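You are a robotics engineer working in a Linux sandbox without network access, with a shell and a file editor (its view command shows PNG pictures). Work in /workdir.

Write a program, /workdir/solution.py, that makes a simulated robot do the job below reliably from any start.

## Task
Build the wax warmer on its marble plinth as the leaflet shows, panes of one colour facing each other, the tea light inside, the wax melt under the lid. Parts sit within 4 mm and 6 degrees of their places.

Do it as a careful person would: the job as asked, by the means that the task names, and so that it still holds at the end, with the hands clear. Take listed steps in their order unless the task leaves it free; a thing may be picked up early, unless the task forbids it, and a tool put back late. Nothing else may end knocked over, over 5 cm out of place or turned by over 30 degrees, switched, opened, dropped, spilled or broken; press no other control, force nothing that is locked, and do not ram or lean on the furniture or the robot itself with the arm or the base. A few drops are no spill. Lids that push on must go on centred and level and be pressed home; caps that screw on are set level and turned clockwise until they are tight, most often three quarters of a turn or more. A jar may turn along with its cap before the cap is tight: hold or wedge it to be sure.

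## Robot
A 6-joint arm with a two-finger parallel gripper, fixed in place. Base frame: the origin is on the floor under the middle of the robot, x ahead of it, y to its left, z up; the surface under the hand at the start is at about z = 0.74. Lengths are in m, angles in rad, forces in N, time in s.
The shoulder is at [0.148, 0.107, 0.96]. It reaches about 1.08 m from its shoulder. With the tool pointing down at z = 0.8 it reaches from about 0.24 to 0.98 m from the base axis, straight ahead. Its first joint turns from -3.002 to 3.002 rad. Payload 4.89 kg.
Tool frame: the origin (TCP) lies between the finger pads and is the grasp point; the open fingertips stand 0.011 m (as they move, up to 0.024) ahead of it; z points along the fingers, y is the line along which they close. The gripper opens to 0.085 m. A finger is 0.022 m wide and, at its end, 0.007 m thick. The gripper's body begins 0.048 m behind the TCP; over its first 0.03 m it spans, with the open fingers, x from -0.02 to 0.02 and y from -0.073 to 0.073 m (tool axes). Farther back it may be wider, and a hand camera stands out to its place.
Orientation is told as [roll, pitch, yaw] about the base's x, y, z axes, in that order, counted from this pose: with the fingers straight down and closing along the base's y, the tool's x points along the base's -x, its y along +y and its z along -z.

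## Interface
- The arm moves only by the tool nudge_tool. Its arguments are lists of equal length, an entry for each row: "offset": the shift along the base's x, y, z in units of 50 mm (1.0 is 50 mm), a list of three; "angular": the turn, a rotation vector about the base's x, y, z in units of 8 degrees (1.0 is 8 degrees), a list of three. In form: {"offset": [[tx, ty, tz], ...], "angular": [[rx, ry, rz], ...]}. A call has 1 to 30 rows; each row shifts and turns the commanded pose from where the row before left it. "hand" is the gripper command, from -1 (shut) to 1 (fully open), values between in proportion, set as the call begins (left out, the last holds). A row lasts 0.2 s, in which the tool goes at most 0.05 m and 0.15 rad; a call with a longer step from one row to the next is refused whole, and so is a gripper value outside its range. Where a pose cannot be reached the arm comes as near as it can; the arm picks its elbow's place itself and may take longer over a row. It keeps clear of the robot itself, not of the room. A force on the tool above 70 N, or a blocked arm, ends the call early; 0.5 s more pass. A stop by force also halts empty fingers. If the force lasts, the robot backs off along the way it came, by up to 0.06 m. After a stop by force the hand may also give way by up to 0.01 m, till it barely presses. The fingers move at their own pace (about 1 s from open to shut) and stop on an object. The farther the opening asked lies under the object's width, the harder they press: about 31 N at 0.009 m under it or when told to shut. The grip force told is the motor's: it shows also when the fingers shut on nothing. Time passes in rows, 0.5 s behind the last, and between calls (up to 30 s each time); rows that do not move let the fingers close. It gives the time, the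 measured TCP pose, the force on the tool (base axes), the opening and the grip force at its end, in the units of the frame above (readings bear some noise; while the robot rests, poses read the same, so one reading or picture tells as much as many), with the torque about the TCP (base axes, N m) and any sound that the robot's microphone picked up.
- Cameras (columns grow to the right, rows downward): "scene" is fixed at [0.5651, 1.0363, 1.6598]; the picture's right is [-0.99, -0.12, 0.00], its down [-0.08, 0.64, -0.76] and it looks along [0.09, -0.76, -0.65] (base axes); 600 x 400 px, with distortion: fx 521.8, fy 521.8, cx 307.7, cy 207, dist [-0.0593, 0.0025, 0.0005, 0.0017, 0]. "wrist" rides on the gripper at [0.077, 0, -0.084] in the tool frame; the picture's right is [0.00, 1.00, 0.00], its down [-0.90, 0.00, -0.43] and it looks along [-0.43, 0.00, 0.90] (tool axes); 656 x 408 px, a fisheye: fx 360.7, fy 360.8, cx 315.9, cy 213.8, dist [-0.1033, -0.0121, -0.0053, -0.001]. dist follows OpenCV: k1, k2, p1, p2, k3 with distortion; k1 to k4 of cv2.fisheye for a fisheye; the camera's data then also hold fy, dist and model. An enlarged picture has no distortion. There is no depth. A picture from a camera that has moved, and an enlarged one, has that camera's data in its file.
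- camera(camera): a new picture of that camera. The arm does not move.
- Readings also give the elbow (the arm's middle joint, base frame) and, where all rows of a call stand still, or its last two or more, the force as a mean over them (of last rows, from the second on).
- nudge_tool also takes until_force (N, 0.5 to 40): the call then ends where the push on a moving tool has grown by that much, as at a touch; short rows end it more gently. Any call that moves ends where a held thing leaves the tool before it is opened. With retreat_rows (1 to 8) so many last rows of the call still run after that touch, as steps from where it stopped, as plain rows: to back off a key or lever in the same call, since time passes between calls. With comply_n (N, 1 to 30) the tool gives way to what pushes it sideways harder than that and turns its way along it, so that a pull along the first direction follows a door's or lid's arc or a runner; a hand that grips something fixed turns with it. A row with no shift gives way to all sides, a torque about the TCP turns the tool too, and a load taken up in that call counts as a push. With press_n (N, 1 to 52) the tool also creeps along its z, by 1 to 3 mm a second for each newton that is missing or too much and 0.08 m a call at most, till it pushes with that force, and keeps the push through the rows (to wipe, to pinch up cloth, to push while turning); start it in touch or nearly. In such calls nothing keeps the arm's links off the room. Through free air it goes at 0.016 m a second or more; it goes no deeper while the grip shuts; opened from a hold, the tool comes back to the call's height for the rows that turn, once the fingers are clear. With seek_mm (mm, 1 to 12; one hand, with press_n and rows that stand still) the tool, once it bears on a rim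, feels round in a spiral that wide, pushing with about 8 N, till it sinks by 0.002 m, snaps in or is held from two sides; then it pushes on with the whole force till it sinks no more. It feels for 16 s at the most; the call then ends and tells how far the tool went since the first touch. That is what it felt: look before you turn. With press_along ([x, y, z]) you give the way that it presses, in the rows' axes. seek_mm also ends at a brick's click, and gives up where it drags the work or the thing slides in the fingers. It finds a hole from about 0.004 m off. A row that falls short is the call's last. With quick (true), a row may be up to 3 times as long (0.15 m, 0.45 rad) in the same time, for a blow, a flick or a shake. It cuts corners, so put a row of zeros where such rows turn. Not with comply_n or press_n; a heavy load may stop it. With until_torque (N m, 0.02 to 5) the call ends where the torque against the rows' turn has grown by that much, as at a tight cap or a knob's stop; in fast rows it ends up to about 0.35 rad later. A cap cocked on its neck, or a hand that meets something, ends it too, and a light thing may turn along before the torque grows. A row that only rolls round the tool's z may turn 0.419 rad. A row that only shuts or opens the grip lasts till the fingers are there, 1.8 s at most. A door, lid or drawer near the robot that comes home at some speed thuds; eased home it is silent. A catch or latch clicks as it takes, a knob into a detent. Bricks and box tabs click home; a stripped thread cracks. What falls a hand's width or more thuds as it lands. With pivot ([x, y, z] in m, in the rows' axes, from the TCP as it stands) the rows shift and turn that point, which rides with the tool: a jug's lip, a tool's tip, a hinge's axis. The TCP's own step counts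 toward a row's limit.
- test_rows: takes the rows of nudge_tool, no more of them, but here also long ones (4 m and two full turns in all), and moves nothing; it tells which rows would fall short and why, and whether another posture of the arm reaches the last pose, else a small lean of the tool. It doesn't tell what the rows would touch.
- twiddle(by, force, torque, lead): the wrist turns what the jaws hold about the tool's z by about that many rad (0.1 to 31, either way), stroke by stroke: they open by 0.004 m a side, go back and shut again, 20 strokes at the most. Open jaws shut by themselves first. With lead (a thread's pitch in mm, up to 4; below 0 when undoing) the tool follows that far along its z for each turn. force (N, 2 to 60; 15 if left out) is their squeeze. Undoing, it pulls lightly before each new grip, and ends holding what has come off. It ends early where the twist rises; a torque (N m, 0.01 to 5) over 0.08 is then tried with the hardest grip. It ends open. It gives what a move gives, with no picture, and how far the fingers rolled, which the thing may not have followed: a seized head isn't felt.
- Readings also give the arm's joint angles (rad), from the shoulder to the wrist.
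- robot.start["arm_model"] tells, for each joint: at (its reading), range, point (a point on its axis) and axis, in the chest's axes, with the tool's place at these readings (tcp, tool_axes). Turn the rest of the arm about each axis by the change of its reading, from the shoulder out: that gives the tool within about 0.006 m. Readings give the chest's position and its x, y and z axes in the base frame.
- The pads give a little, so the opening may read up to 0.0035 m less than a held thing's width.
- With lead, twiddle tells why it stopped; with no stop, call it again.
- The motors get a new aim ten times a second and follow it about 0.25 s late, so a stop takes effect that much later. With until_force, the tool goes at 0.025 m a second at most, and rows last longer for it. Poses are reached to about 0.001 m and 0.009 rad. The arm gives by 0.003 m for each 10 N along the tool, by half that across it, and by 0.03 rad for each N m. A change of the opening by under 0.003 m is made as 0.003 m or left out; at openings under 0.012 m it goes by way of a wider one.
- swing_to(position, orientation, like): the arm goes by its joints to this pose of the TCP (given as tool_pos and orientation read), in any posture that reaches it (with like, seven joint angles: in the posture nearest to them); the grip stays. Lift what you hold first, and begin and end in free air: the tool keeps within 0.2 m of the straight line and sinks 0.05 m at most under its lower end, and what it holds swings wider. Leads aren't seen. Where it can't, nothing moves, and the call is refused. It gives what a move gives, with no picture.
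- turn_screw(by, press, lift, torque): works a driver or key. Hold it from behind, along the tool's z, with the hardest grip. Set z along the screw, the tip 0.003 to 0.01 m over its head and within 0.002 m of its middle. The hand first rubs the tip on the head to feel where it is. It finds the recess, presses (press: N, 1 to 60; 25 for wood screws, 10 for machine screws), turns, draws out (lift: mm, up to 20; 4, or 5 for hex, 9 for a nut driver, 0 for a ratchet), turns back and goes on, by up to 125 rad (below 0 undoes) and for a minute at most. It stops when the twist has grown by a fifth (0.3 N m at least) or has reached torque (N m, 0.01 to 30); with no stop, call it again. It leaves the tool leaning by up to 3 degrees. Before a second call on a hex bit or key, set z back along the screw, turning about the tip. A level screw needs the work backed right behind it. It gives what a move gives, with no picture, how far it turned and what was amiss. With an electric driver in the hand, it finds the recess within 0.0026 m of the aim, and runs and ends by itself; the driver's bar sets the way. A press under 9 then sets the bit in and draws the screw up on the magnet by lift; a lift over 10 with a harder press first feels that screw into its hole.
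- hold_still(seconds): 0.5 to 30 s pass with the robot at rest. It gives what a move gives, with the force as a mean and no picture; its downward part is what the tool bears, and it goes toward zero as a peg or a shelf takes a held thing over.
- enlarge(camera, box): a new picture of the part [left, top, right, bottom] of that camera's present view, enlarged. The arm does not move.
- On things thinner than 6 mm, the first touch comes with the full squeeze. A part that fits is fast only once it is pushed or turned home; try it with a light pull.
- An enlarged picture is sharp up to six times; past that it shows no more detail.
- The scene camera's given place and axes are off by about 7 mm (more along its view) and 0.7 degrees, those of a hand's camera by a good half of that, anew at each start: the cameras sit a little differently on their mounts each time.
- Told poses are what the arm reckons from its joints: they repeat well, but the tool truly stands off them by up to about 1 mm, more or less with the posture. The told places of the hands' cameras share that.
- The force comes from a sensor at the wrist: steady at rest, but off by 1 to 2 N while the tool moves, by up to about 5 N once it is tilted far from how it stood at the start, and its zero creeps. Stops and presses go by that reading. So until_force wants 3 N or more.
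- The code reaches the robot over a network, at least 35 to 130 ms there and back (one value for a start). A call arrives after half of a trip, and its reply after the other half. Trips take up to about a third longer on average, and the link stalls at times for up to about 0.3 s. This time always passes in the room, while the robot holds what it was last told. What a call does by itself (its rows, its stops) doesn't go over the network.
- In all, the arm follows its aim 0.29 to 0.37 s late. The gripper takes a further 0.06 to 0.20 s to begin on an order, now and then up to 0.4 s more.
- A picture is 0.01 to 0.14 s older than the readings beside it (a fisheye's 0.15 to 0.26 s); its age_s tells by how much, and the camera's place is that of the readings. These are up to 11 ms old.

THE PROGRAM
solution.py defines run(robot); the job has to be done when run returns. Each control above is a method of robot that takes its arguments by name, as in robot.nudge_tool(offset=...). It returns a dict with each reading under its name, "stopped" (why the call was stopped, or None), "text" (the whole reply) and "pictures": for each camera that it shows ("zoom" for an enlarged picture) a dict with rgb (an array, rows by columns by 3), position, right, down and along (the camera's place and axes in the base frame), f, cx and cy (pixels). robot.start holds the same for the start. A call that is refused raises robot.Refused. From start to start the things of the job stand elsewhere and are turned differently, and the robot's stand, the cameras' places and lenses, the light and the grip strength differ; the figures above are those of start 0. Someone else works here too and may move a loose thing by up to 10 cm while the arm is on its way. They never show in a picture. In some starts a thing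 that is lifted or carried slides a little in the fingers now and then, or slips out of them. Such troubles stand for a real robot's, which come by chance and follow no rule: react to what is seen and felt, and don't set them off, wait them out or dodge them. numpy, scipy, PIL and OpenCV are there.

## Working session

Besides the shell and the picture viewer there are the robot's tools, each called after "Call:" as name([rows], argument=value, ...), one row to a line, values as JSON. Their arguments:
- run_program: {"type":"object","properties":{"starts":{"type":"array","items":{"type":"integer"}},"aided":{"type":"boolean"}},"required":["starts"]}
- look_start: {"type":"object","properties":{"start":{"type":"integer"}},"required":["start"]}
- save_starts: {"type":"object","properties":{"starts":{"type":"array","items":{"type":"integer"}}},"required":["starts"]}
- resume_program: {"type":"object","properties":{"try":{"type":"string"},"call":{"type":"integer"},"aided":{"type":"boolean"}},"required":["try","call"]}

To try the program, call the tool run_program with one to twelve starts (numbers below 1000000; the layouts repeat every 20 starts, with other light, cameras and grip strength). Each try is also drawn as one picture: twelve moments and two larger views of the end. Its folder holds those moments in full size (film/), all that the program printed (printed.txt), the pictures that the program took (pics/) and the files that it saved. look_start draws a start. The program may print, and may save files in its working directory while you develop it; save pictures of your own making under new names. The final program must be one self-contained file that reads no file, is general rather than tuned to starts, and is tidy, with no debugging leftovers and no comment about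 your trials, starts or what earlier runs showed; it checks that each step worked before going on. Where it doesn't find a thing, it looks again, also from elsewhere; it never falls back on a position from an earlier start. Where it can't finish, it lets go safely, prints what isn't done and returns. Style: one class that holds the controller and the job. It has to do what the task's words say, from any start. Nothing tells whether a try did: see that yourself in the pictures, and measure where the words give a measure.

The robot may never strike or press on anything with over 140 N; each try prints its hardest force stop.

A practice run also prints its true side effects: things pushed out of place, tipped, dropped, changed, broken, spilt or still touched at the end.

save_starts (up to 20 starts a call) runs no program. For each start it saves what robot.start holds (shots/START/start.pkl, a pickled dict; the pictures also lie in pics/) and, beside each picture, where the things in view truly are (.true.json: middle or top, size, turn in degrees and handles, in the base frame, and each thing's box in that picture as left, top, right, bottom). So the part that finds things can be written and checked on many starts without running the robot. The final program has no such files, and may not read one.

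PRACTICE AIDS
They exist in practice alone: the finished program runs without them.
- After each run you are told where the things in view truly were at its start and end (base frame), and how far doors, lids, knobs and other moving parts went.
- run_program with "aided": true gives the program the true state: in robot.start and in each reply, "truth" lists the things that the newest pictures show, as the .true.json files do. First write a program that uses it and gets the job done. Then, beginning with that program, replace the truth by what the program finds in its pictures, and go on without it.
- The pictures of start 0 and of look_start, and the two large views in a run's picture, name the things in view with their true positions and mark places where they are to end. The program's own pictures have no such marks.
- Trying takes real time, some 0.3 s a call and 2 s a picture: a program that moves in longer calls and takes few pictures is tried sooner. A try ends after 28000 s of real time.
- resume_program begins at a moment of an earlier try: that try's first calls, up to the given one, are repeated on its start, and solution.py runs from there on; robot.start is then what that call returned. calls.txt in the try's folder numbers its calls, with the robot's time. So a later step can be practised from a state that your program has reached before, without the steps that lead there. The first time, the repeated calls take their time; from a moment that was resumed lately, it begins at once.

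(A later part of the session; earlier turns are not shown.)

View /workdir/pics/m6.png

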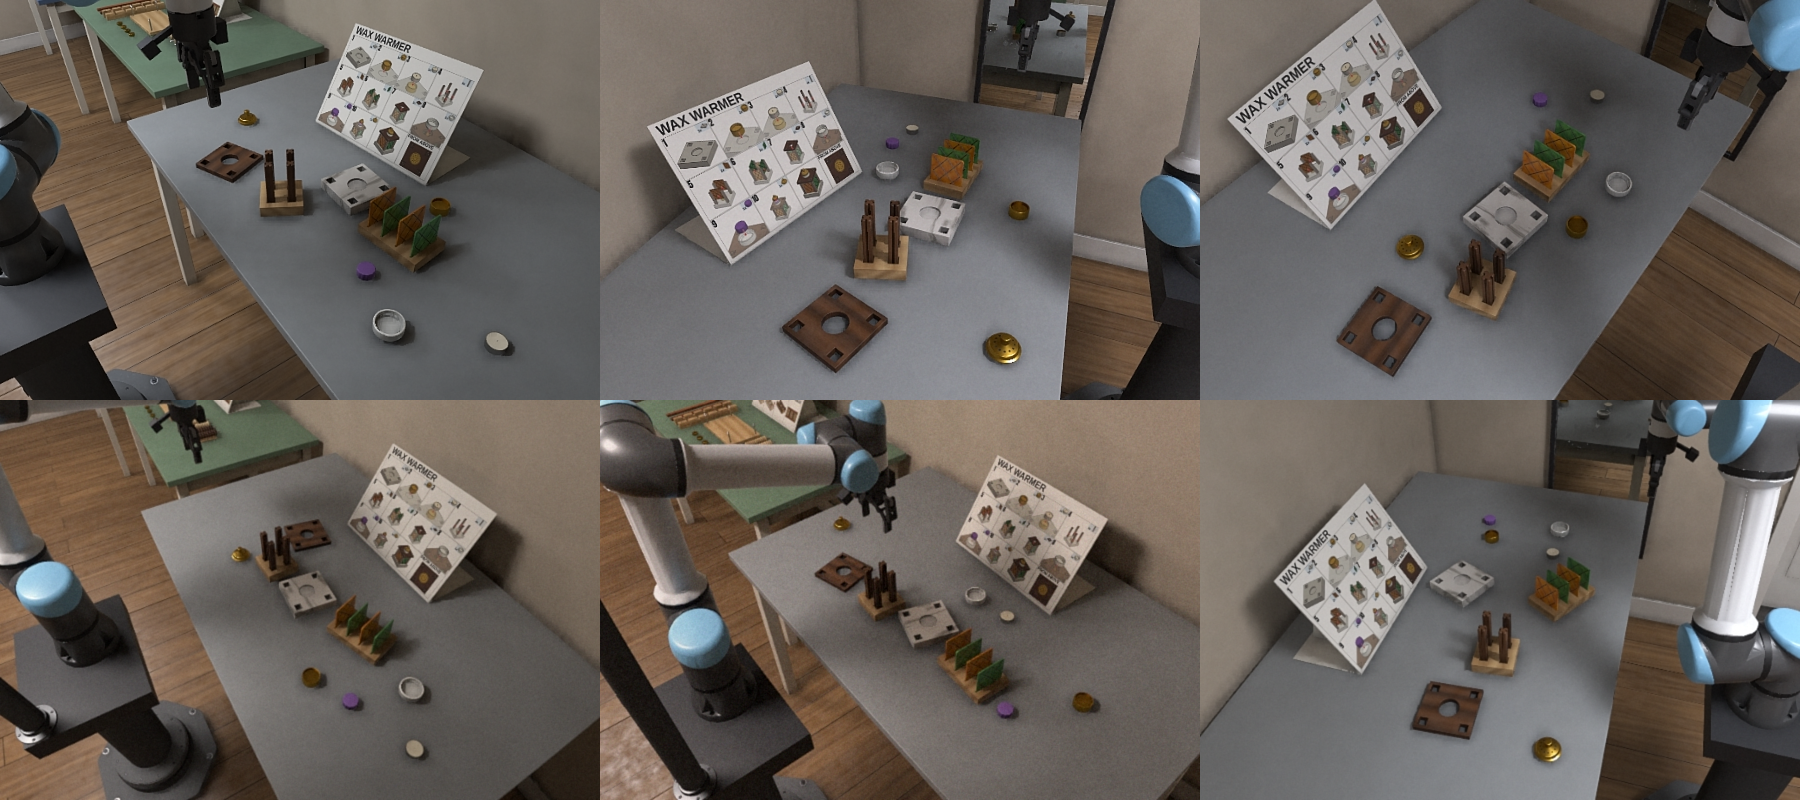

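Call:
run_program(starts=[3], aided=true)

```text
start 3: the program ran to its end; ended at 3 s after 6 calls; force stops 0; side effects: none; picture: runs/002_start3/film.png
truly, at the start (base frame, m): marble plinth middle [0.583, -0.098, 0.754], turned 179.0 degrees; grooved post middle [0.612, 0.111, 0.81], turned -89.0 degrees; grooved post middle [0.613, 0.063, 0.81], turned -89.0 degrees; grooved post middle [0.66, 0.112, 0.81], turned -89.0 degrees; grooved post middle [0.661, 0.064, 0.81], turned -89.0 degrees; orange pane middle [0.511, -0.258, 0.792], turned 30.0 degrees; green pane middle [0.531, -0.293, 0.792], turned 30.0 degrees; orange pane middle [0.551, -0.327, 0.792], turned 30.0 degrees; green pane middle [0.571, -0.362, 0.792], turned 30.0 degrees; top frame middle [0.406, -0.022, 0.747], turned 2.0 degrees; candle cup middle [0.676, -0.235, 0.751], turned 150.0 degrees; cream tea light middle [0.719, -0.351, 0.747], turned -77.0 degrees; melting dish middle [0.646, -0.501, 0.753], turned -68.0 degrees; wax melt middle [0.537, -0.464, 0.749], turned 133.0 degrees; pierced lid middle [0.557, 0.308, 0.759], turned -30.0 degrees; post block middle [0.637, 0.088, 0.755], turned -89.0 degrees
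truly, at the end (base frame, m): marble plinth middle [0.583, -0.098, 0.754], turned 179.0 degrees; grooved post middle [0.612, 0.111, 0.81], turned -89.0 degrees; grooved post middle [0.613, 0.063, 0.81], turned -89.0 degrees; grooved post middle [0.66, 0.112, 0.81], turned -89.0 degrees; grooved post middle [0.661, 0.064, 0.81], turned -89.0 degrees; orange pane middle [0.511, -0.258, 0.792], turned 30.0 degrees; green pane middle [0.531, -0.293, 0.792], turned 30.0 degrees; orange pane middle [0.551, -0.327, 0.792], turned 30.0 degrees; green pane middle [0.571, -0.362, 0.792], turned 30.0 degrees; top frame middle [0.406, -0.022, 0.747], turned 2.0 degrees; candle cup middle [0.676, -0.235, 0.751], turned 150.0 degrees; cream tea light middle [0.719, -0.351, 0.747], turned -77.0 degrees; melting dish middle [0.646, -0.501, 0.753], turned -68.0 degrees; wax melt middle [0.537, -0.464, 0.749], turned 133.0 degrees; pierced lid middle [0.557, 0.308, 0.759], turned -30.0 degrees; leaflet middle [0.848, -0.009, 0.873], turned -93.0 degrees
2.06 times; it has an f, cx and cy of its own
{'position': array([-0.0462, -0.7486,  1.3728]), 'right': array([ 0.7501, -0.6613,  0.    ]), 'down': array([-0.3397, -0.3854, -0.858 ]), 'along': array([ 0.5673,  0.6436, -0.5137]), 'f': 1053.4, 'cx': 107.9, 'cy': 327.3, 'age_s': 0.085} (396, 600, 3)
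taken
time: 1.8
tool_pos: [0.7601, -0.1008, 1.0201]
orientation: [0.009, -0.494, -0.002]
wrist_force: [-0.5, 1.0, 0.4]
moment: [-0.14, -0.03, -0.05]
opening: 0.0852
grip_force: 0.1
joint angles: [-0.401, 0.33, 0.0, 1.698, 2.485, 1.377, -0.358]
elbow: [0.189, -0.0468, 1.362]
chest position: [0.0001, 0.0, 0.96]
chest axes: [[1.0, -0.0004, 0.0], [0.0004, 1.0, 0.0], [0.0, 0.0, 1.0]]
1.47 times; it has an f, cx and cy of its own
{'position': array([ 0.6526, -0.1011,  1.0576]), 'right': array([-0.0026,  1.    ,  0.0052]), 'down': array([ 0.5879, -0.0027,  0.8089]), 'along': array([ 0.8089,  0.0052, -0.5878]), 'f': 529.3, 'cx': 305.2, 'cy': 359.8, 'age_s': 0.152} (656, 656, 3)
time: 3.0
tool_pos: [0.7599, -0.1003, 1.0292]
orientation: [0.005, -0.497, 0.0]
wrist_force: [-0.5, 0.7, -0.2]
moment: [-0.09, -0.07, -0.02]
opening: 0.0852
grip_force: 0.0
joint angles: [-0.4, 0.319, 0.0, 1.689, 2.471, 1.381, -0.356]
elbow: [0.1849, -0.045, 1.3639]
joints allow a turn about the tool's z of: [3.316, -2.618]
chest position: [0.0, 0.0001, 0.96]
chest axes: [[1.0, 0.0, 0.0], [0.0, 1.0, 0.0], [0.0, 0.0, 1.0]] dict_keys(['stopped', 'text', 'time', 'tool_pos', 'orientation', 'wrist_force', 'moment', 'opening', 'grip_force', 'joint angles', 'elbow', "joints allow a turn about the tool's z of", 'chest position', 'chest axes', 'truth', 'pictures']) dict_keys([])
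```

```bash
cd /workdir; ls -R runs/002_start3; cat runs/002_start3/calls.txt
```

```text
runs/002_start3:
calls.txt
film
film.png
pics
printed.txt
solution.py

runs/002_start3/film:
00_0s.png
01_0s.png
02_0s.png
03_0s.png
04_0s.png
05_0s.png
06_3s.png
07_3s.png
08_3s.png
09_3s.png
10_3s.png
11_3s.png

runs/002_start3/pics:
000_scene.json
000_scene.png
000_wrist.json
000_wrist.png
001_zoom.json
001_zoom.png
002_wrist.json
002_wrist.png
004_wrist.json
004_wrist.png
005_zoom.json
005_zoom.png
1 0.1 s enlarge
2 0.2 s camera
3 1.8 s swing_to
4 1.9 s camera
5 2.1 s enlarge
6 3.0 s nudge_tool
```

View /workdir/runs/002_start3/film.png

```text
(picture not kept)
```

```bash
cd /workdir; cat > solution.py <<'EOF'
import numpy as np, cv2, pickle
from PIL import Image
from scipy.spatial.transform import Rotation as Rot
R0=np.diag([-1.,1,-1])
def proj(p,P):
    d=np.asarray(P)-p['position']; x,y,z=d@p['right'],d@p['down'],d@p['along']
    r=np.hypot(x,y); th=np.arctan2(r,z); k=p['dist']
    td=th*(1+k[0]*th**2+k[1]*th**4+k[2]*th**6+k[3]*th**8)
    return p['cx']+p['f']*td*x/r, p['cy']+p['fy']*td*y/r
def run(robot):
    T=robot.start['truth']; print(T)
    r = robot.swing_to(position=[0.66,-0.01,1.02], orientation=[0,-0.72,0]); print(r['text'])
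    robot.hold_still(seconds=0.5)
    r = robot.camera(camera="wrist")
    for b in ([110,20,320,190],[300,20,520,190],[110,150,320,330],[300,150,520,330]):
        robot.enlarge(camera="wrist", box=b)
    for name,h in (('marble plinth',.16),('grooved post',.1),('orange pane',.12),('top frame',.14),('candle cup',.13),('cream tea light',.13),('melting dish',.13),('wax melt',.13),('pierced lid',.13)):
        t=[t for t in T if t['name']==name][0]
        c=np.array(t['centre']); top=t['foot_top_z'][1]
        pos=[c[0]-0.04,c[1],max(top+h,0.93)]
        if name=='grooved post': pos=[c[0]+0.02,c[1]-0.024,0.93]
        r=robot.swing_to(position=pos, orientation=[0,0,0])
        robot.hold_still(seconds=0.5)
        r=robot.camera(camera='wrist'); p=r['pictures']['wrist']
        u,v=proj(p,c if name!='grooved post' else c+[0.024,-0.024,0.05]); s=130 if name in('marble plinth','top frame','grooved post','orange pane') else 55
        robot.enlarge(camera='wrist', box=[int(max(u-s,0)),int(max(v-s,0)),int(min(u+s,655)),int(min(v+s,407))])
EOF
```

```text
(no output)
```

Call:
run_program(starts=[3], aided=true)

```text
start 3: the program ran to its end; ended at 33 s after 43 calls; force stops 0; side effects: none; picture: runs/003_start3/film.png
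truly, at the start (base frame, m): marble plinth middle [0.583, -0.098, 0.754], turned 179.0 degrees; grooved post middle [0.612, 0.111, 0.81], turned -89.0 degrees; grooved post middle [0.613, 0.063, 0.81], turned -89.0 degrees; grooved post middle [0.66, 0.112, 0.81], turned -89.0 degrees; grooved post middle [0.661, 0.064, 0.81], turned -89.0 degrees; orange pane middle [0.511, -0.258, 0.792], turned 30.0 degrees; green pane middle [0.531, -0.293, 0.792], turned 30.0 degrees; orange pane middle [0.551, -0.327, 0.792], turned 30.0 degrees; green pane middle [0.571, -0.362, 0.792], turned 30.0 degrees; top frame middle [0.406, -0.022, 0.747], turned 2.0 degrees; candle cup middle [0.676, -0.235, 0.751], turned 150.0 degrees; cream tea light middle [0.719, -0.351, 0.747], turned -77.0 degrees; melting dish middle [0.646, -0.501, 0.753], turned -68.0 degrees; wax melt middle [0.537, -0.464, 0.749], turned 133.0 degrees; pierced lid middle [0.557, 0.308, 0.759], turned -30.0 degrees; post block middle [0.637, 0.088, 0.755], turned -89.0 degrees
truly, at the end (base frame, m): marble plinth middle [0.583, -0.098, 0.754], turned 179.0 degrees; grooved post middle [0.612, 0.111, 0.81], turned -89.0 degrees; grooved post middle [0.613, 0.063, 0.81], turned -89.0 degrees; grooved post middle [0.66, 0.112, 0.81], turned -89.0 degrees; grooved post middle [0.661, 0.064, 0.81], turned -89.0 degrees; orange pane middle [0.511, -0.258, 0.792], turned 30.0 degrees; green pane middle [0.531, -0.293, 0.792], turned 30.0 degrees; orange pane middle [0.551, -0.327, 0.792], turned 30.0 degrees; green pane middle [0.571, -0.362, 0.792], turned 30.0 degrees; top frame middle [0.406, -0.022, 0.747], turned 2.0 degrees; candle cup middle [0.676, -0.235, 0.751], turned 150.0 degrees; cream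 tea light middle [0.719, -0.351, 0.747], turned -77.0 degrees; melting dish middle [0.646, -0.501, 0.753], turned -68.0 degrees; wax melt middle [0.537, -0.464, 0.749], turned 133.0 degrees; pierced lid middle [0.557, 0.308, 0.759], turned -30.0 degrees; post block middle [0.637, 0.088, 0.755], turned -89.0 degrees
ed post', 'centre': [0.612, 0.111, 0.81], 'size': [0.018, 0.018, 0.124], 'yaw': -89.0, 'tilt': 0, 'foot_top_z': [0.748, 0.872]}, {'name': 'grooved post', 'centre': [0.613, 0.063, 0.81], 'size': [0.018, 0.018, 0.124], 'yaw': -89.0, 'tilt': 0, 'foot_top_z': [0.748, 0.872]}, {'name': 'grooved post', 'centre': [0.66, 0.112, 0.81], 'size': [0.018, 0.018, 0.124], 'yaw': -89.0, 'tilt': 0, 'foot_top_z': [0.748, 0.872]}, {'name': 'grooved post', 'centre': [0.661, 0.064, 0.81], 'size': [0.018, 0.018, 0.124], 'yaw': -89.0, 'tilt': 0, 'foot_top_z': [0.748, 0.872]}, {'name': 'orange pane', 'centre': [0.511, -0.258, 0.792], 'size': [0.08, 0.003, 0.088], 'yaw': 30.0, 'tilt': 0, 'foot_top_z': [0.748, 0.836]}, {'name': 'green pane', 'centre': [0.531, -0.293, 0.792], 'size': [0.08, 0.003, 0.088], 'yaw': 30.0, 'tilt': 0, 'foot_top_z': [0.748, 0.836]}, {'name': 'orange pane', 'centre': [0.551, -0.327, 0.792], 'size': [0.08, 0.003, 0.088], 'yaw': 30.0, 'tilt': 0, 'foot_top_z': [0.748, 0.836]}, {'name': 'green pane', 'centre': [0.571, -0.362, 0.792], 'size': [0.08, 0.003, 0.088], 'yaw': 30.0, 'tilt': 0, 'foot_top_z': [0.748, 0.836]}, {'name': 'top frame', 'centre': [0.406, -0.022, 0.747], 'size': [0.128, 0.128, 0.014], 'yaw': 2.0, 'tilt': 0, 'foot_top_z': [0.74, 0.754]}, {'name': 'candle cup', 'centre': [0.676, -0.235, 0.751], 'size': [0.046, 0.046, 0.023], 'yaw': 150.0, 'tilt': 0, 'foot_top_z': [0.74, 0.763]}, {'name': 'cream tea light', 'centre': [0.719, -0.351, 0.747], 'size':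 [0.038, 0.038, 0.015], 'yaw': -77.0, 'tilt': 0, 'foot_top_z': [0.74, 0.755]}, {'name': 'melting dish', 'centre': [0.646, -0.501, 0.753], 'size': [0.058, 0.058, 0.026], 'yaw': -68.0, 'tilt': 0, 'foot_top_z': [0.74, 0.766]}, {'name': 'wax melt', 'centre': [0.537, -0.464, 0.749], 'size': [0.038, 0.038, 0.019], 'yaw': 133.0, 'tilt': 0, 'foot_top_z': [0.74, 0.759]}, {'name': 'pierced lid', 'centre': [0.557, 0.308, 0.759], 'size': [0.058, 0.058, 0.038], 'yaw': -30.0, 'tilt': 0, 'foot_top_z': [0.74, 0.778]}, {'name': 'post block', 'centre': [0.637, 0.088, 0.755], 'size': [0.1, 0.1, 0.03], 'yaw': -89.0, 'tilt': 0, 'foot_top_z': [0.74, 0.77]}]
time: 2.1
tool_pos: [0.6602, -0.0105, 1.0201]
orientation: [0.004, -0.717, -0.002]
wrist_force: [-0.7, 1.4, 0.3]
moment: [-0.17, 0.0, -0.1]
opening: 0.0852
grip_force: 0.1
joint angles: [-0.333, 0.087, 0.0, 2.157, 2.932, 1.351, -0.255]
elbow: [0.097, -0.0058, 1.383]
chest position: [0.0, 0.0001, 0.96]
chest axes: [[1.0, -0.0001, 0.0], [0.0001, 1.0, 0.0], [0.0, 0.0, 1.0]]
```

```bash
cd /workdir; ls runs/003_start3/pics/*.png; cat > mont.py <<'EOF'
import sys
from PIL import Image
def mont(files,out,cols,rot=0,size=None):
    ims=[Image.open(f).convert('RGB') if isinstance(f,str) else f for f in files]
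    if rot: ims=[i.rotate(rot) for i in ims]
    if size: ims=[i.resize((size,int(i.height*size/i.width)),Image.LANCZOS) for i in ims]
    w=max(i.width for i in ims);h=max(i.height for i in ims)
    W=Image.new('RGB',(w*cols,h*((len(ims)+cols-1)//cols)))
    for k,i in enumerate(ims): W.paste(i,((k%cols)*w,(k//cols)*h))
    W.save(out)
if __name__=='__main__':
    mont(sys.argv[3:],sys.argv[1],int(sys.argv[2]))
EOF
python3 -c "
from mont import *
import glob
z=sorted(glob.glob('runs/003_start3/pics/*zoom.png'))
mont(z[:4][::-1],'pics/leaf.png',2,180)
mont(z[4:8],'pics/parts1.png',2)
mont(z[8:],'pics/parts2.png',3)
"
```

```text
runs/003_start3/pics/000_scene.png
runs/003_start3/pics/000_wrist.png
runs/003_start3/pics/003_wrist.png
runs/003_start3/pics/004_zoom.png
runs/003_start3/pics/005_zoom.png
runs/003_start3/pics/006_zoom.png
runs/003_start3/pics/007_zoom.png
runs/003_start3/pics/011_wrist.png
runs/003_start3/pics/012_zoom.png
runs/003_start3/pics/015_wrist.png
runs/003_start3/pics/016_zoom.png
runs/003_start3/pics/020_wrist.png
runs/003_start3/pics/021_zoom.png
runs/003_start3/pics/024_wrist.png
runs/003_start3/pics/025_zoom.png
runs/003_start3/pics/029_wrist.png
runs/003_start3/pics/030_zoom.png
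runs/003_start3/pics/033_wrist.png
runs/003_start3/pics/034_zoom.png
runs/003_start3/pics/038_wrist.png
runs/003_start3/pics/039_zoom.png
runs/003_start3/pics/042_wrist.png
runs/003_start3/pics/043_zoom.png
runs/003_start3/pics/047_wrist.png
runs/003_start3/pics/048_zoom.png
```

View /workdir/pics/leaf.png

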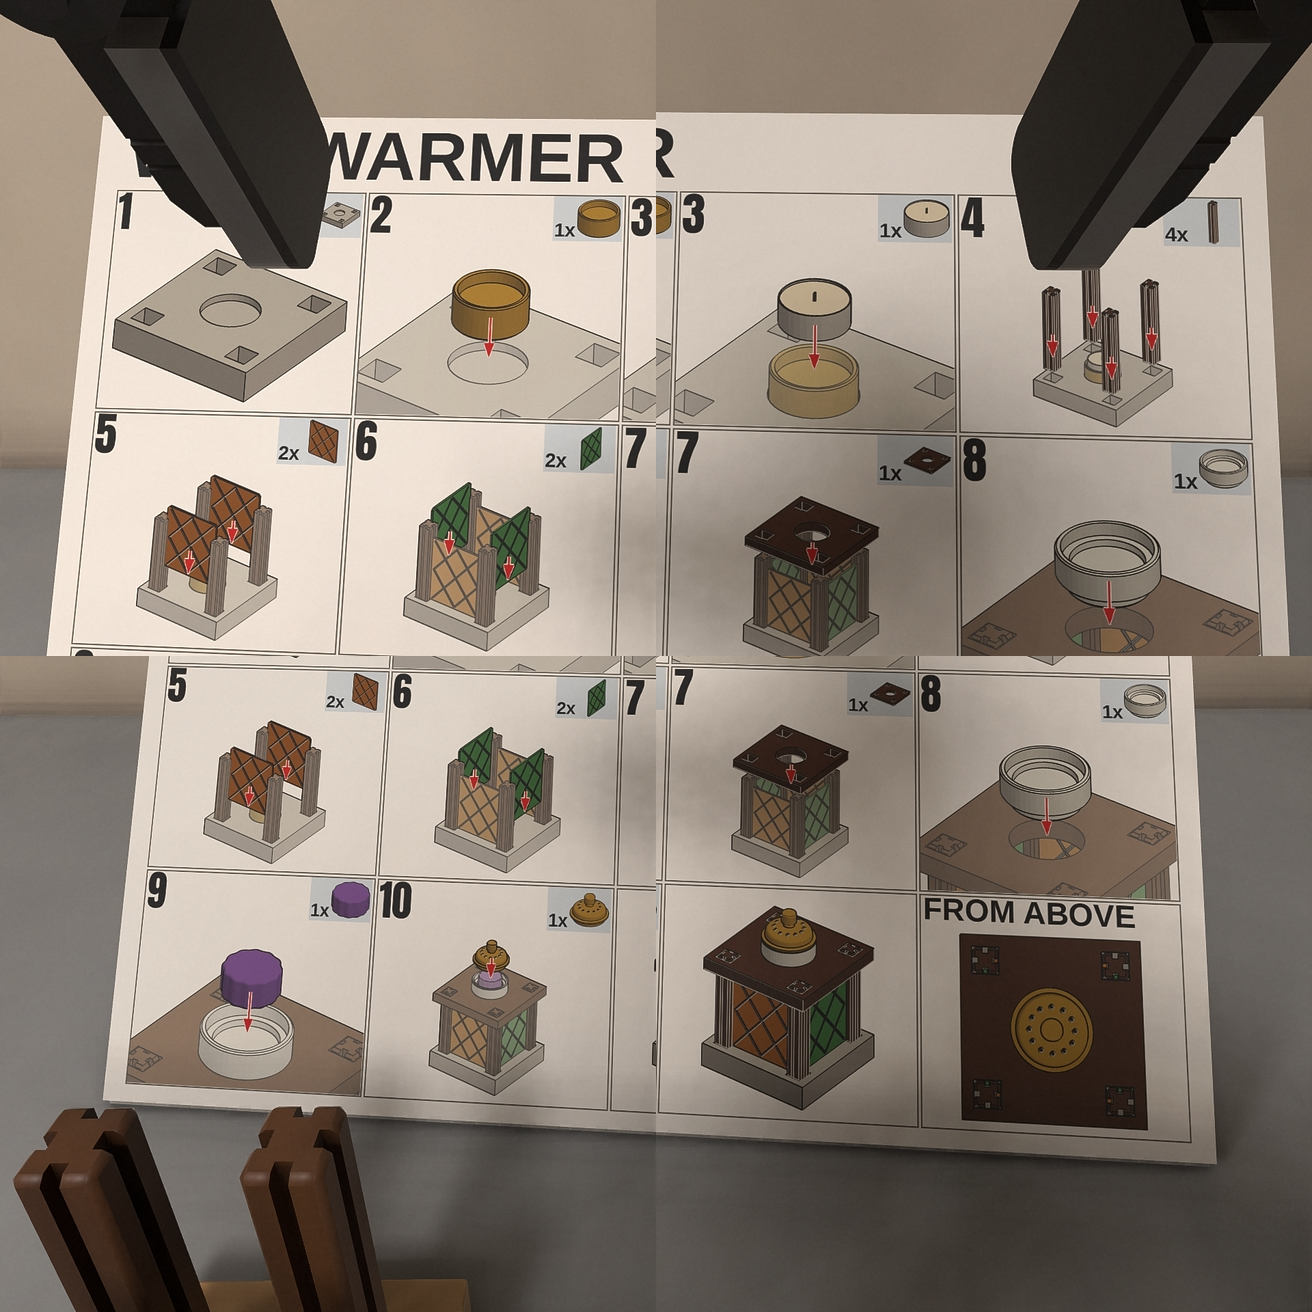

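View /workdir/pics/parts1.png

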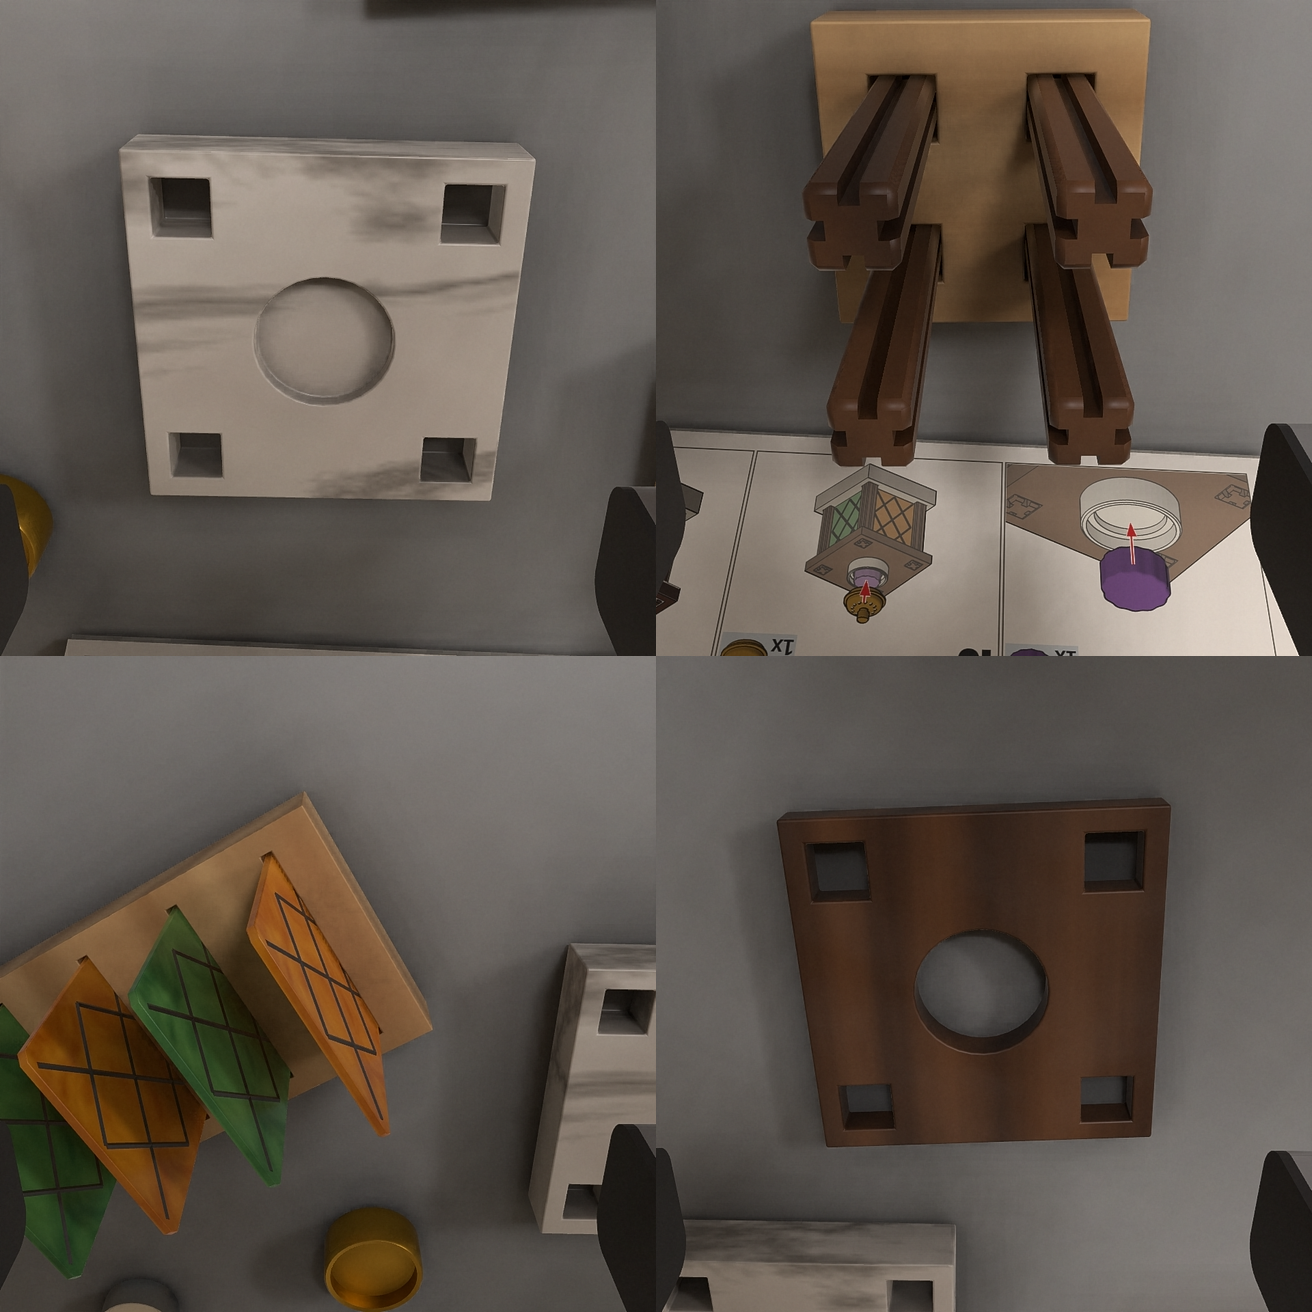

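View /workdir/pics/parts2.png

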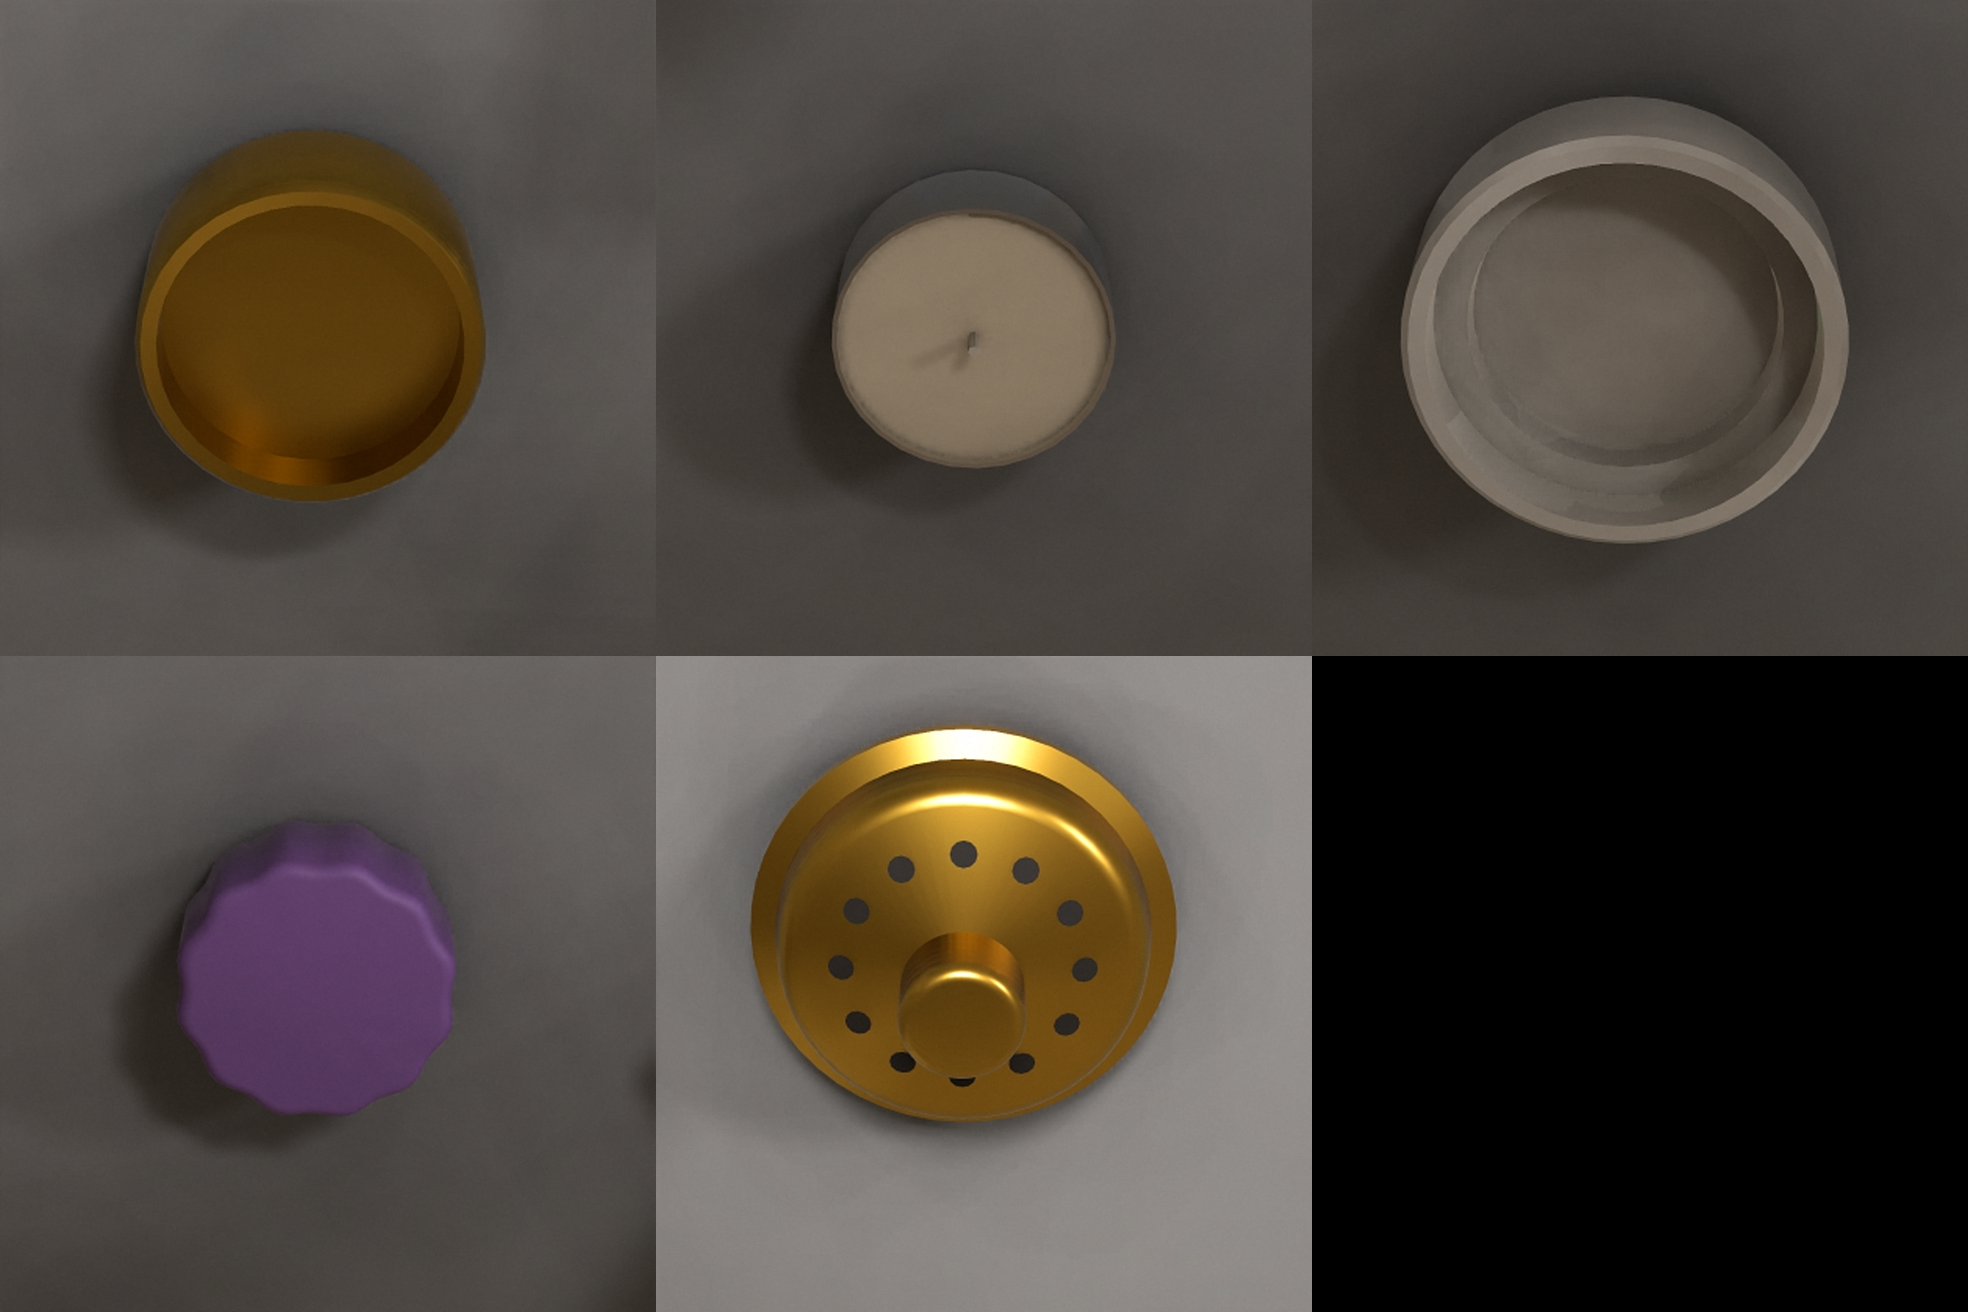

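```bash
cd /workdir; cat > probe_base.py <<'EOF'
import numpy as np, cv2, pickle, math
from scipy.spatial.transform import Rotation as Rot
R0=np.diag([-1.,1,-1])
CAM=np.array([0.077,0,-0.084])
def proj(p,P):
    d=np.atleast_2d(P)-p['position']; x,y,z=d@p['right'],d@p['down'],d@p['along']
    r=np.hypot(x,y)+1e-12; th=np.arctan2(r,z); k=p['dist']
    td=th*(1+k[0]*th**2+k[1]*th**4+k[2]*th**6+k[3]*th**8)
    return np.c_[p['cx']+p['f']*td*x/r, p['cy']+p['fy']*td*y/r]
def ori(yaw,pitch=0,roll=0):
    return Rot.from_euler('z',yaw).as_matrix()@Rot.from_euler('y',pitch).as_matrix()@Rot.from_euler('x',roll).as_matrix()@R0
class P:
    def __init__(s,robot):
        s.r=robot; s.last=robot.start; s.lens=robot.start['pictures'].get('wrist'); s.log=[]
        if s.lens is None: s.lens=robot.camera(camera='wrist')['pictures']['wrist']
        p,R=s.pose(); A=np.c_[s.lens['right'],s.lens['down'],s.lens['along']]
        s.cp=R.T@(s.lens['position']-p); s.cR=R.T@A
    def pose(s):
        return np.array(s.last['tool_pos']), Rot.from_euler('xyz',s.last['orientation']).as_matrix()@R0
    def show(s,tag=''):
        l=s.last; print(tag,l['time'],l['tool_pos'],l['orientation'],l['wrist_force'],l['moment'],l['opening'],l['grip_force'],l['stopped'])
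    def move(s,pos=None,R=None,step=0.03,astep=0.12,tail=0,**kw):
        p,Rc=s.pose(); pos=p if pos is None else np.array(pos,float); R=Rc if R is None else R
        d=pos-p; w=Rot.from_matrix(R@Rc.T).as_rotvec()
        n=int(max(1,np.ceil(np.linalg.norm(d)/step),np.ceil(np.linalg.norm(w)/astep)))
        off=[list(d/n/0.05)]*n+[[0,0,0]]*tail; ang=[list(w/n/np.radians(8))]*n+[[0,0,0]]*tail
        for i in range(0,len(off),30):
            s.last=s.r.nudge_tool(offset=off[i:i+30],angular=ang[i:i+30],**kw)
            if s.last['stopped']: break
        return s.last
    def hand(s,w,n=5):
        s.last=s.r.nudge_tool(offset=[[0,0,0]]*n,angular=[[0,0,0]]*n,hand=float(np.clip(2*w/0.085-1,-1,1))); return s.last
    def hold(s,t=0.5):
        s.last=s.r.hold_still(seconds=t); return s.last
    def zoom(s,pts,tag='',pad=8):
        p,R=s.pose(); A=R@s.cR
        c=dict(s.lens,position=p+R@s.cp,right=A[:,0],down=A[:,1],along=A[:,2])
        uv=proj(c,pts); lo=np.maximum(uv.min(0)-pad,0); hi=np.minimum(uv.max(0)+pad,[655,407])
        r=s.r.enlarge(camera='wrist',box=[int(lo[0]),int(lo[1]),int(hi[0]),int(hi[1])])
        z=r['pictures']['zoom']; s.log.append(dict(z,tag=tag,tp=p,tR=R,q=s.last.get('joint angles'))); return z
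    def full(s,tag='',cam='wrist'):
        p,R=s.pose(); z=s.r.camera(camera=cam)['pictures'][cam]; s.log.append(dict(z,tag=tag,tp=p,tR=R)); return z
    def save(s): pickle.dump(s.log,open('log.pkl','wb'))
def box(c,h,z0,z1):
    return np.array([[c[0]+a*h,c[1]+b*h,z] for a in(-1,1) for b in(-1,1) for z in (z0,z1)])
def thing(T,name,i=0): return [t for t in T if t['name']==name][i]
EOF
cat probe_base.py > solution.py; cat >> solution.py <<'EOF'
def run(robot):
    T=robot.start['truth']; a=P(robot); print(a.cp,a.cR)
    c=np.array(thing(T,'marble plinth')['centre'])
    a.move([c[0],c[1],1.0]); a.show('moved')
    for i in range(3): a.hold(); a.show('hold')
    a.move([c[0],c[1],0.92],ori(0)); a.show('moved')
    for i in range(3): a.hold(); a.show('hold')
    for yaw in (0,1.5,0.7,-0.7,-1.5):
        a.move([c[0],c[1],0.92],ori(yaw)); a.show('moved %s'%yaw); a.hold(1); a.show('hold')
        a.zoom(box(c,0.068,0.74,0.768),'plinth')
    for d in ([0.05,0,0],[-0.05,0,0],[0,0.0,0.06],[0,-0.05,0.03],[0,0.05,0.03]):
        a.move(np.array([c[0],c[1],0.92])+d,ori(0)); a.show('moved'); a.hold(1); a.show('hold')
        a.zoom(box(c,0.068,0.74,0.768),'plinth')
    a.move([c[0]+0.077-0.045,c[1]-0.045,0.84],ori(0)); a.hold(1); a.zoom(box(c+[-0.045,-0.045,0],0.018,0.74,0.768),'socket')
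    a.move([c[0]-0.045,c[1]-0.045,0.82],ori(0)); a.hold(1); a.zoom(box(c+[-0.045,-0.045,0],0.018,0.74,0.768),'socket')
    a.zoom(box(c,0.03,0.76,0.768),'recess')
    for i in range(3):
        a.last=robot.nudge_tool(offset=[[0.004,0,0]],angular=[[0,0,0]]); a.show('0.2mm')
    a.move([c[0],c[1],0.95])
    c=np.array(thing(T,'top frame')['centre'])
    a.move([c[0],c[1],0.95]); a.move([c[0]+0.06,c[1],0.90]); a.hold(1); a.zoom(box(c,0.068,0.74,0.754),'frame')
    a.move([c[0]-0.045,c[1]-0.045,0.81],ori(0)); a.hold(1); a.zoom(box(c+[-0.045,-0.045,0],0.018,0.74,0.754),'fhole')
    a.move([c[0],c[1],0.95])
    c=np.array(thing(T,'grooved post',1)['centre'])
    a.move([c[0]+0.077,c[1],0.95]); a.move([c[0]+0.077,c[1],0.92]); a.hold(1); a.zoom(box(c,0.014,0.872,0.872),'posttop')
    a.move([c[0],c[1],0.92]); a.hold(1); a.zoom(box(c,0.014,0.86,0.872),'posttop')
    a.move([c[0]-0.02,c[1],0.95]);
    a.move([c[0]-0.06,c[1],0.90],ori(0,-0.9)); a.hold(1); a.zoom(box(c,0.014,0.85,0.872),'posttopside');a.zoom(box(c,0.02,0.74,0.872),'postside')
    a.move([c[0]-0.06,c[1],0.98],ori(0))
    c=np.array(thing(T,'orange pane',0)['centre'])
    a.move([c[0]+0.06,c[1]+0.035,0.98],ori(np.radians(30))); a.move([c[0]+0.06,c[1]+0.035,0.89]); a.hold(1); a.zoom(box(c,0.045,0.836,0.836),'panetop')
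    a.move([c[0],c[1],0.98]);
    c=np.array(thing(T,'green pane',1)['centre'])
    a.move([c[0],c[1],0.98],ori(0))
    for name in ('melting dish','wax melt','cream tea light','candle cup','pierced lid'):
        c=np.array(thing(T,name)['centre'])
        a.move([c[0],c[1],0.98],ori(0)); a.move([c[0]+0.0,c[1],0.83]); a.hold(1); a.zoom(box(c,0.033,0.74,0.775),name)
        if name in ('melting dish','pierced lid'):
            a.move([c[0],c[1],0.9]); a.move([c[0],c[1],0.9],ori(0,-0.9)); a.move([c[0]-0.03,c[1],0.80]); a.hold(1); a.zoom(box(c,0.033,0.74,0.775),name+' side')
        a.move([c[0],c[1],0.98]);
    a.save()
EOF
```

```text
(no output)
```

Call:
run_program(starts=[3], aided=true)

```text
start 3: the program ran to its end; ended at 150 s after 111 calls; force stops 0; side effects: none; picture: runs/004_start3/film.png
truly, at the start (base frame, m): marble plinth middle [0.583, -0.098, 0.754], turned 179.0 degrees; grooved post middle [0.612, 0.111, 0.81], turned -89.0 degrees; grooved post middle [0.613, 0.063, 0.81], turned -89.0 degrees; grooved post middle [0.66, 0.112, 0.81], turned -89.0 degrees; grooved post middle [0.661, 0.064, 0.81], turned -89.0 degrees; orange pane middle [0.511, -0.258, 0.792], turned 30.0 degrees; green pane middle [0.531, -0.293, 0.792], turned 30.0 degrees; orange pane middle [0.551, -0.327, 0.792], turned 30.0 degrees; green pane middle [0.571, -0.362, 0.792], turned 30.0 degrees; top frame middle [0.406, -0.022, 0.747], turned 2.0 degrees; candle cup middle [0.676, -0.235, 0.751], turned 150.0 degrees; cream tea light middle [0.719, -0.351, 0.747], turned -77.0 degrees; melting dish middle [0.646, -0.501, 0.753], turned -68.0 degrees; wax melt middle [0.537, -0.464, 0.749], turned 133.0 degrees; pierced lid middle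 [0.557, 0.308, 0.759], turned -30.0 degrees; post block middle [0.637, 0.088, 0.755], turned -89.0 degrees
truly, at the end (base frame, m): marble plinth middle [0.583, -0.098, 0.754], turned 179.0 degrees; grooved post middle [0.612, 0.111, 0.81], turned -89.0 degrees; grooved post middle [0.613, 0.063, 0.81], turned -89.0 degrees; grooved post middle [0.66, 0.112, 0.81], turned -89.0 degrees; grooved post middle [0.661, 0.064, 0.81], turned -89.0 degrees; orange pane middle [0.511, -0.258, 0.792], turned 30.0 degrees; green pane middle [0.531, -0.293, 0.792], turned 30.0 degrees; orange pane middle [0.551, -0.327, 0.792], turned 30.0 degrees; green pane middle [0.571, -0.362, 0.792], turned 30.0 degrees; top frame middle [0.406, -0.022, 0.747], turned 2.0 degrees; candle cup middle [0.676, -0.235, 0.751], turned 150.0 degrees; cream tea light middle [0.719, -0.351, 0.747], turned -77.0 degrees; melting dish middle [0.646, -0.501, 0.753], turned -68.0 degrees; wax melt middle [0.537, -0.464, 0.749], turned 133.0 degrees; pierced lid middle [0.557, 0.308, 0.759], turned -30.0 degrees; post block middle [0.637, 0.088, 0.755], turned -89.0 degrees
 0.8] [-0.01, 0.0, 0.03] 0.0852 0.1 None
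hold 13.8 [0.5828, -0.098, 0.9202] [0.0, 0.0, 0.0] [-0.1, -0.1, 0.9] [0.03, -0.03, 0.04] 0.0852 0.0 None
moved 1.5 17.3 [0.5828, -0.0979, 0.9202] [0.002, -0.002, 1.501] [0.0, 0.4, 0.6] [-0.07, -0.01, 0.02] 0.0852 0.2 None
hold 18.9 [0.5828, -0.0979, 0.9203] [0.002, -0.002, 1.499] [-0.4, 0.5, 0.5] [-0.08, -0.05, 0.01] 0.0852 0.1 None
moved 0.7 21.1 [0.5829, -0.0979, 0.9204] [0.002, -0.002, 0.7] [0.2, -0.3, 0.2] [0.05, 0.01, 0.02] 0.0852 0.1 None
hold 22.7 [0.5829, -0.0979, 0.9203] [0.002, 0.0, 0.702] [0.0, -0.1, 0.3] [0.02, -0.01, 0.02] 0.0852 0.0 None
moved -0.7 26.0 [0.5827, -0.0977, 0.9203] [-0.006, 0.005, -0.7] [0.2, -0.4, 0.4] [0.06, 0.03, 0.0] 0.0852 0.1 None
hold 27.6 [0.5827, -0.0977, 0.9203] [-0.005, 0.005, -0.698] [0.3, -0.6, 0.3] [0.1, 0.03, 0.01] 0.0852 0.1 None
moved -1.5 29.8 [0.5832, -0.0979, 0.9206] [0.002, -0.009, -1.499] [0.0, 0.5, 0.4] [-0.09, -0.03, 0.03] 0.0852 0.0 None
hold 31.4 [0.5832, -0.0979, 0.9205] [0.002, -0.009, -1.498] [0.2, 0.2, 0.3] [-0.03, 0.0, 0.02] 0.0852 0.0 None
moved 34.9 [0.6317, -0.0982, 0.9202] [-0.005, 0.007, -0.005] [-0.7, 0.3, 0.5] [-0.04, -0.11, 0.01] 0.0852 0.1 None
hold 36.5 [0.6316, -0.0982, 0.9203] [-0.005, 0.007, -0.007] [-0.4, 0.1, 0.3] [-0.01, -0.07, -0.01] 0.0852 0.2 None
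moved 38.1 [0.5335, -0.0979, 0.9197] [0.002, -0.002, 0.002] [0.4, -0.1, 0.1] [0.01, 0.05, 0.03] 0.0852 0.0 None
hold 39.8 [0.5336, -0.0979, 0.9196] [0.002, 0.002, 0.002] [0.6, 0.1, 0.0] [-0.02, 0.06, 0.02] 0.0852 0.1 None
moved 41.2 [0.5833, -0.0977, 0.9803] [0.002, 0.002, 0.002] [-0.3, -0.1, -0.2] [0.04, -0.08, 0.01] 0.0852 0.0 None
hold 42.8 [0.5832, -0.0979, 0.9802] [0.002, 0.002, 0.002] [-0.7, 0.0, -0.2] [0.0, -0.13, 0.0] 0.0852 0.0 None
moved 44.1 [0.5824, -0.1481, 0.95] [-0.002, -0.004, 0.001] [0.2, -0.2, 0.2] [0.02, 0.03, 0.01] 0.0852 0.0 None
hold 45.7 [0.5824, -0.148, 0.9499] [-0.003, -0.005, 0.001] [0.3, 0.5, 0.0] [-0.07, 0.05, 0.02] 0.0852 0.1 None
moved 47.3 [0.5833, -0.0473, 0.95] [0.003, -0.003, 0.0] [0.0, -0.3, 0.2] [0.06, -0.02, 0.02] 0.0852 0.1 None
hold 48.9 [0.5833, -0.0478, 0.9499] [0.005, -0.003, 0.0] [0.0, -0.5, 0.1] [0.08, -0.02, 0.01] 0.0852 0.1 None
0.2mm 56.6 [0.5386, -0.1431, 0.8203] [-0.002, 0.0, 0.002] [0.2, 0.2, 0.2] [-0.03, 0.03, -0.01] 0.0852 0.0 None
0.2mm 57.5 [0.5386, -0.1431, 0.8203] [-0.002, 0.0, 0.002] [0.7, 0.4, 0.1] [-0.04, 0.1, 0.0] 0.0852 0.3 None
0.2mm 58.5 [0.5386, -0.1431, 0.8203] [-0.002, 0.0, 0.002] [0.8, 0.1, 0.2] [-0.03, 0.11, 0.0] 0.0852 0.1 None
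```

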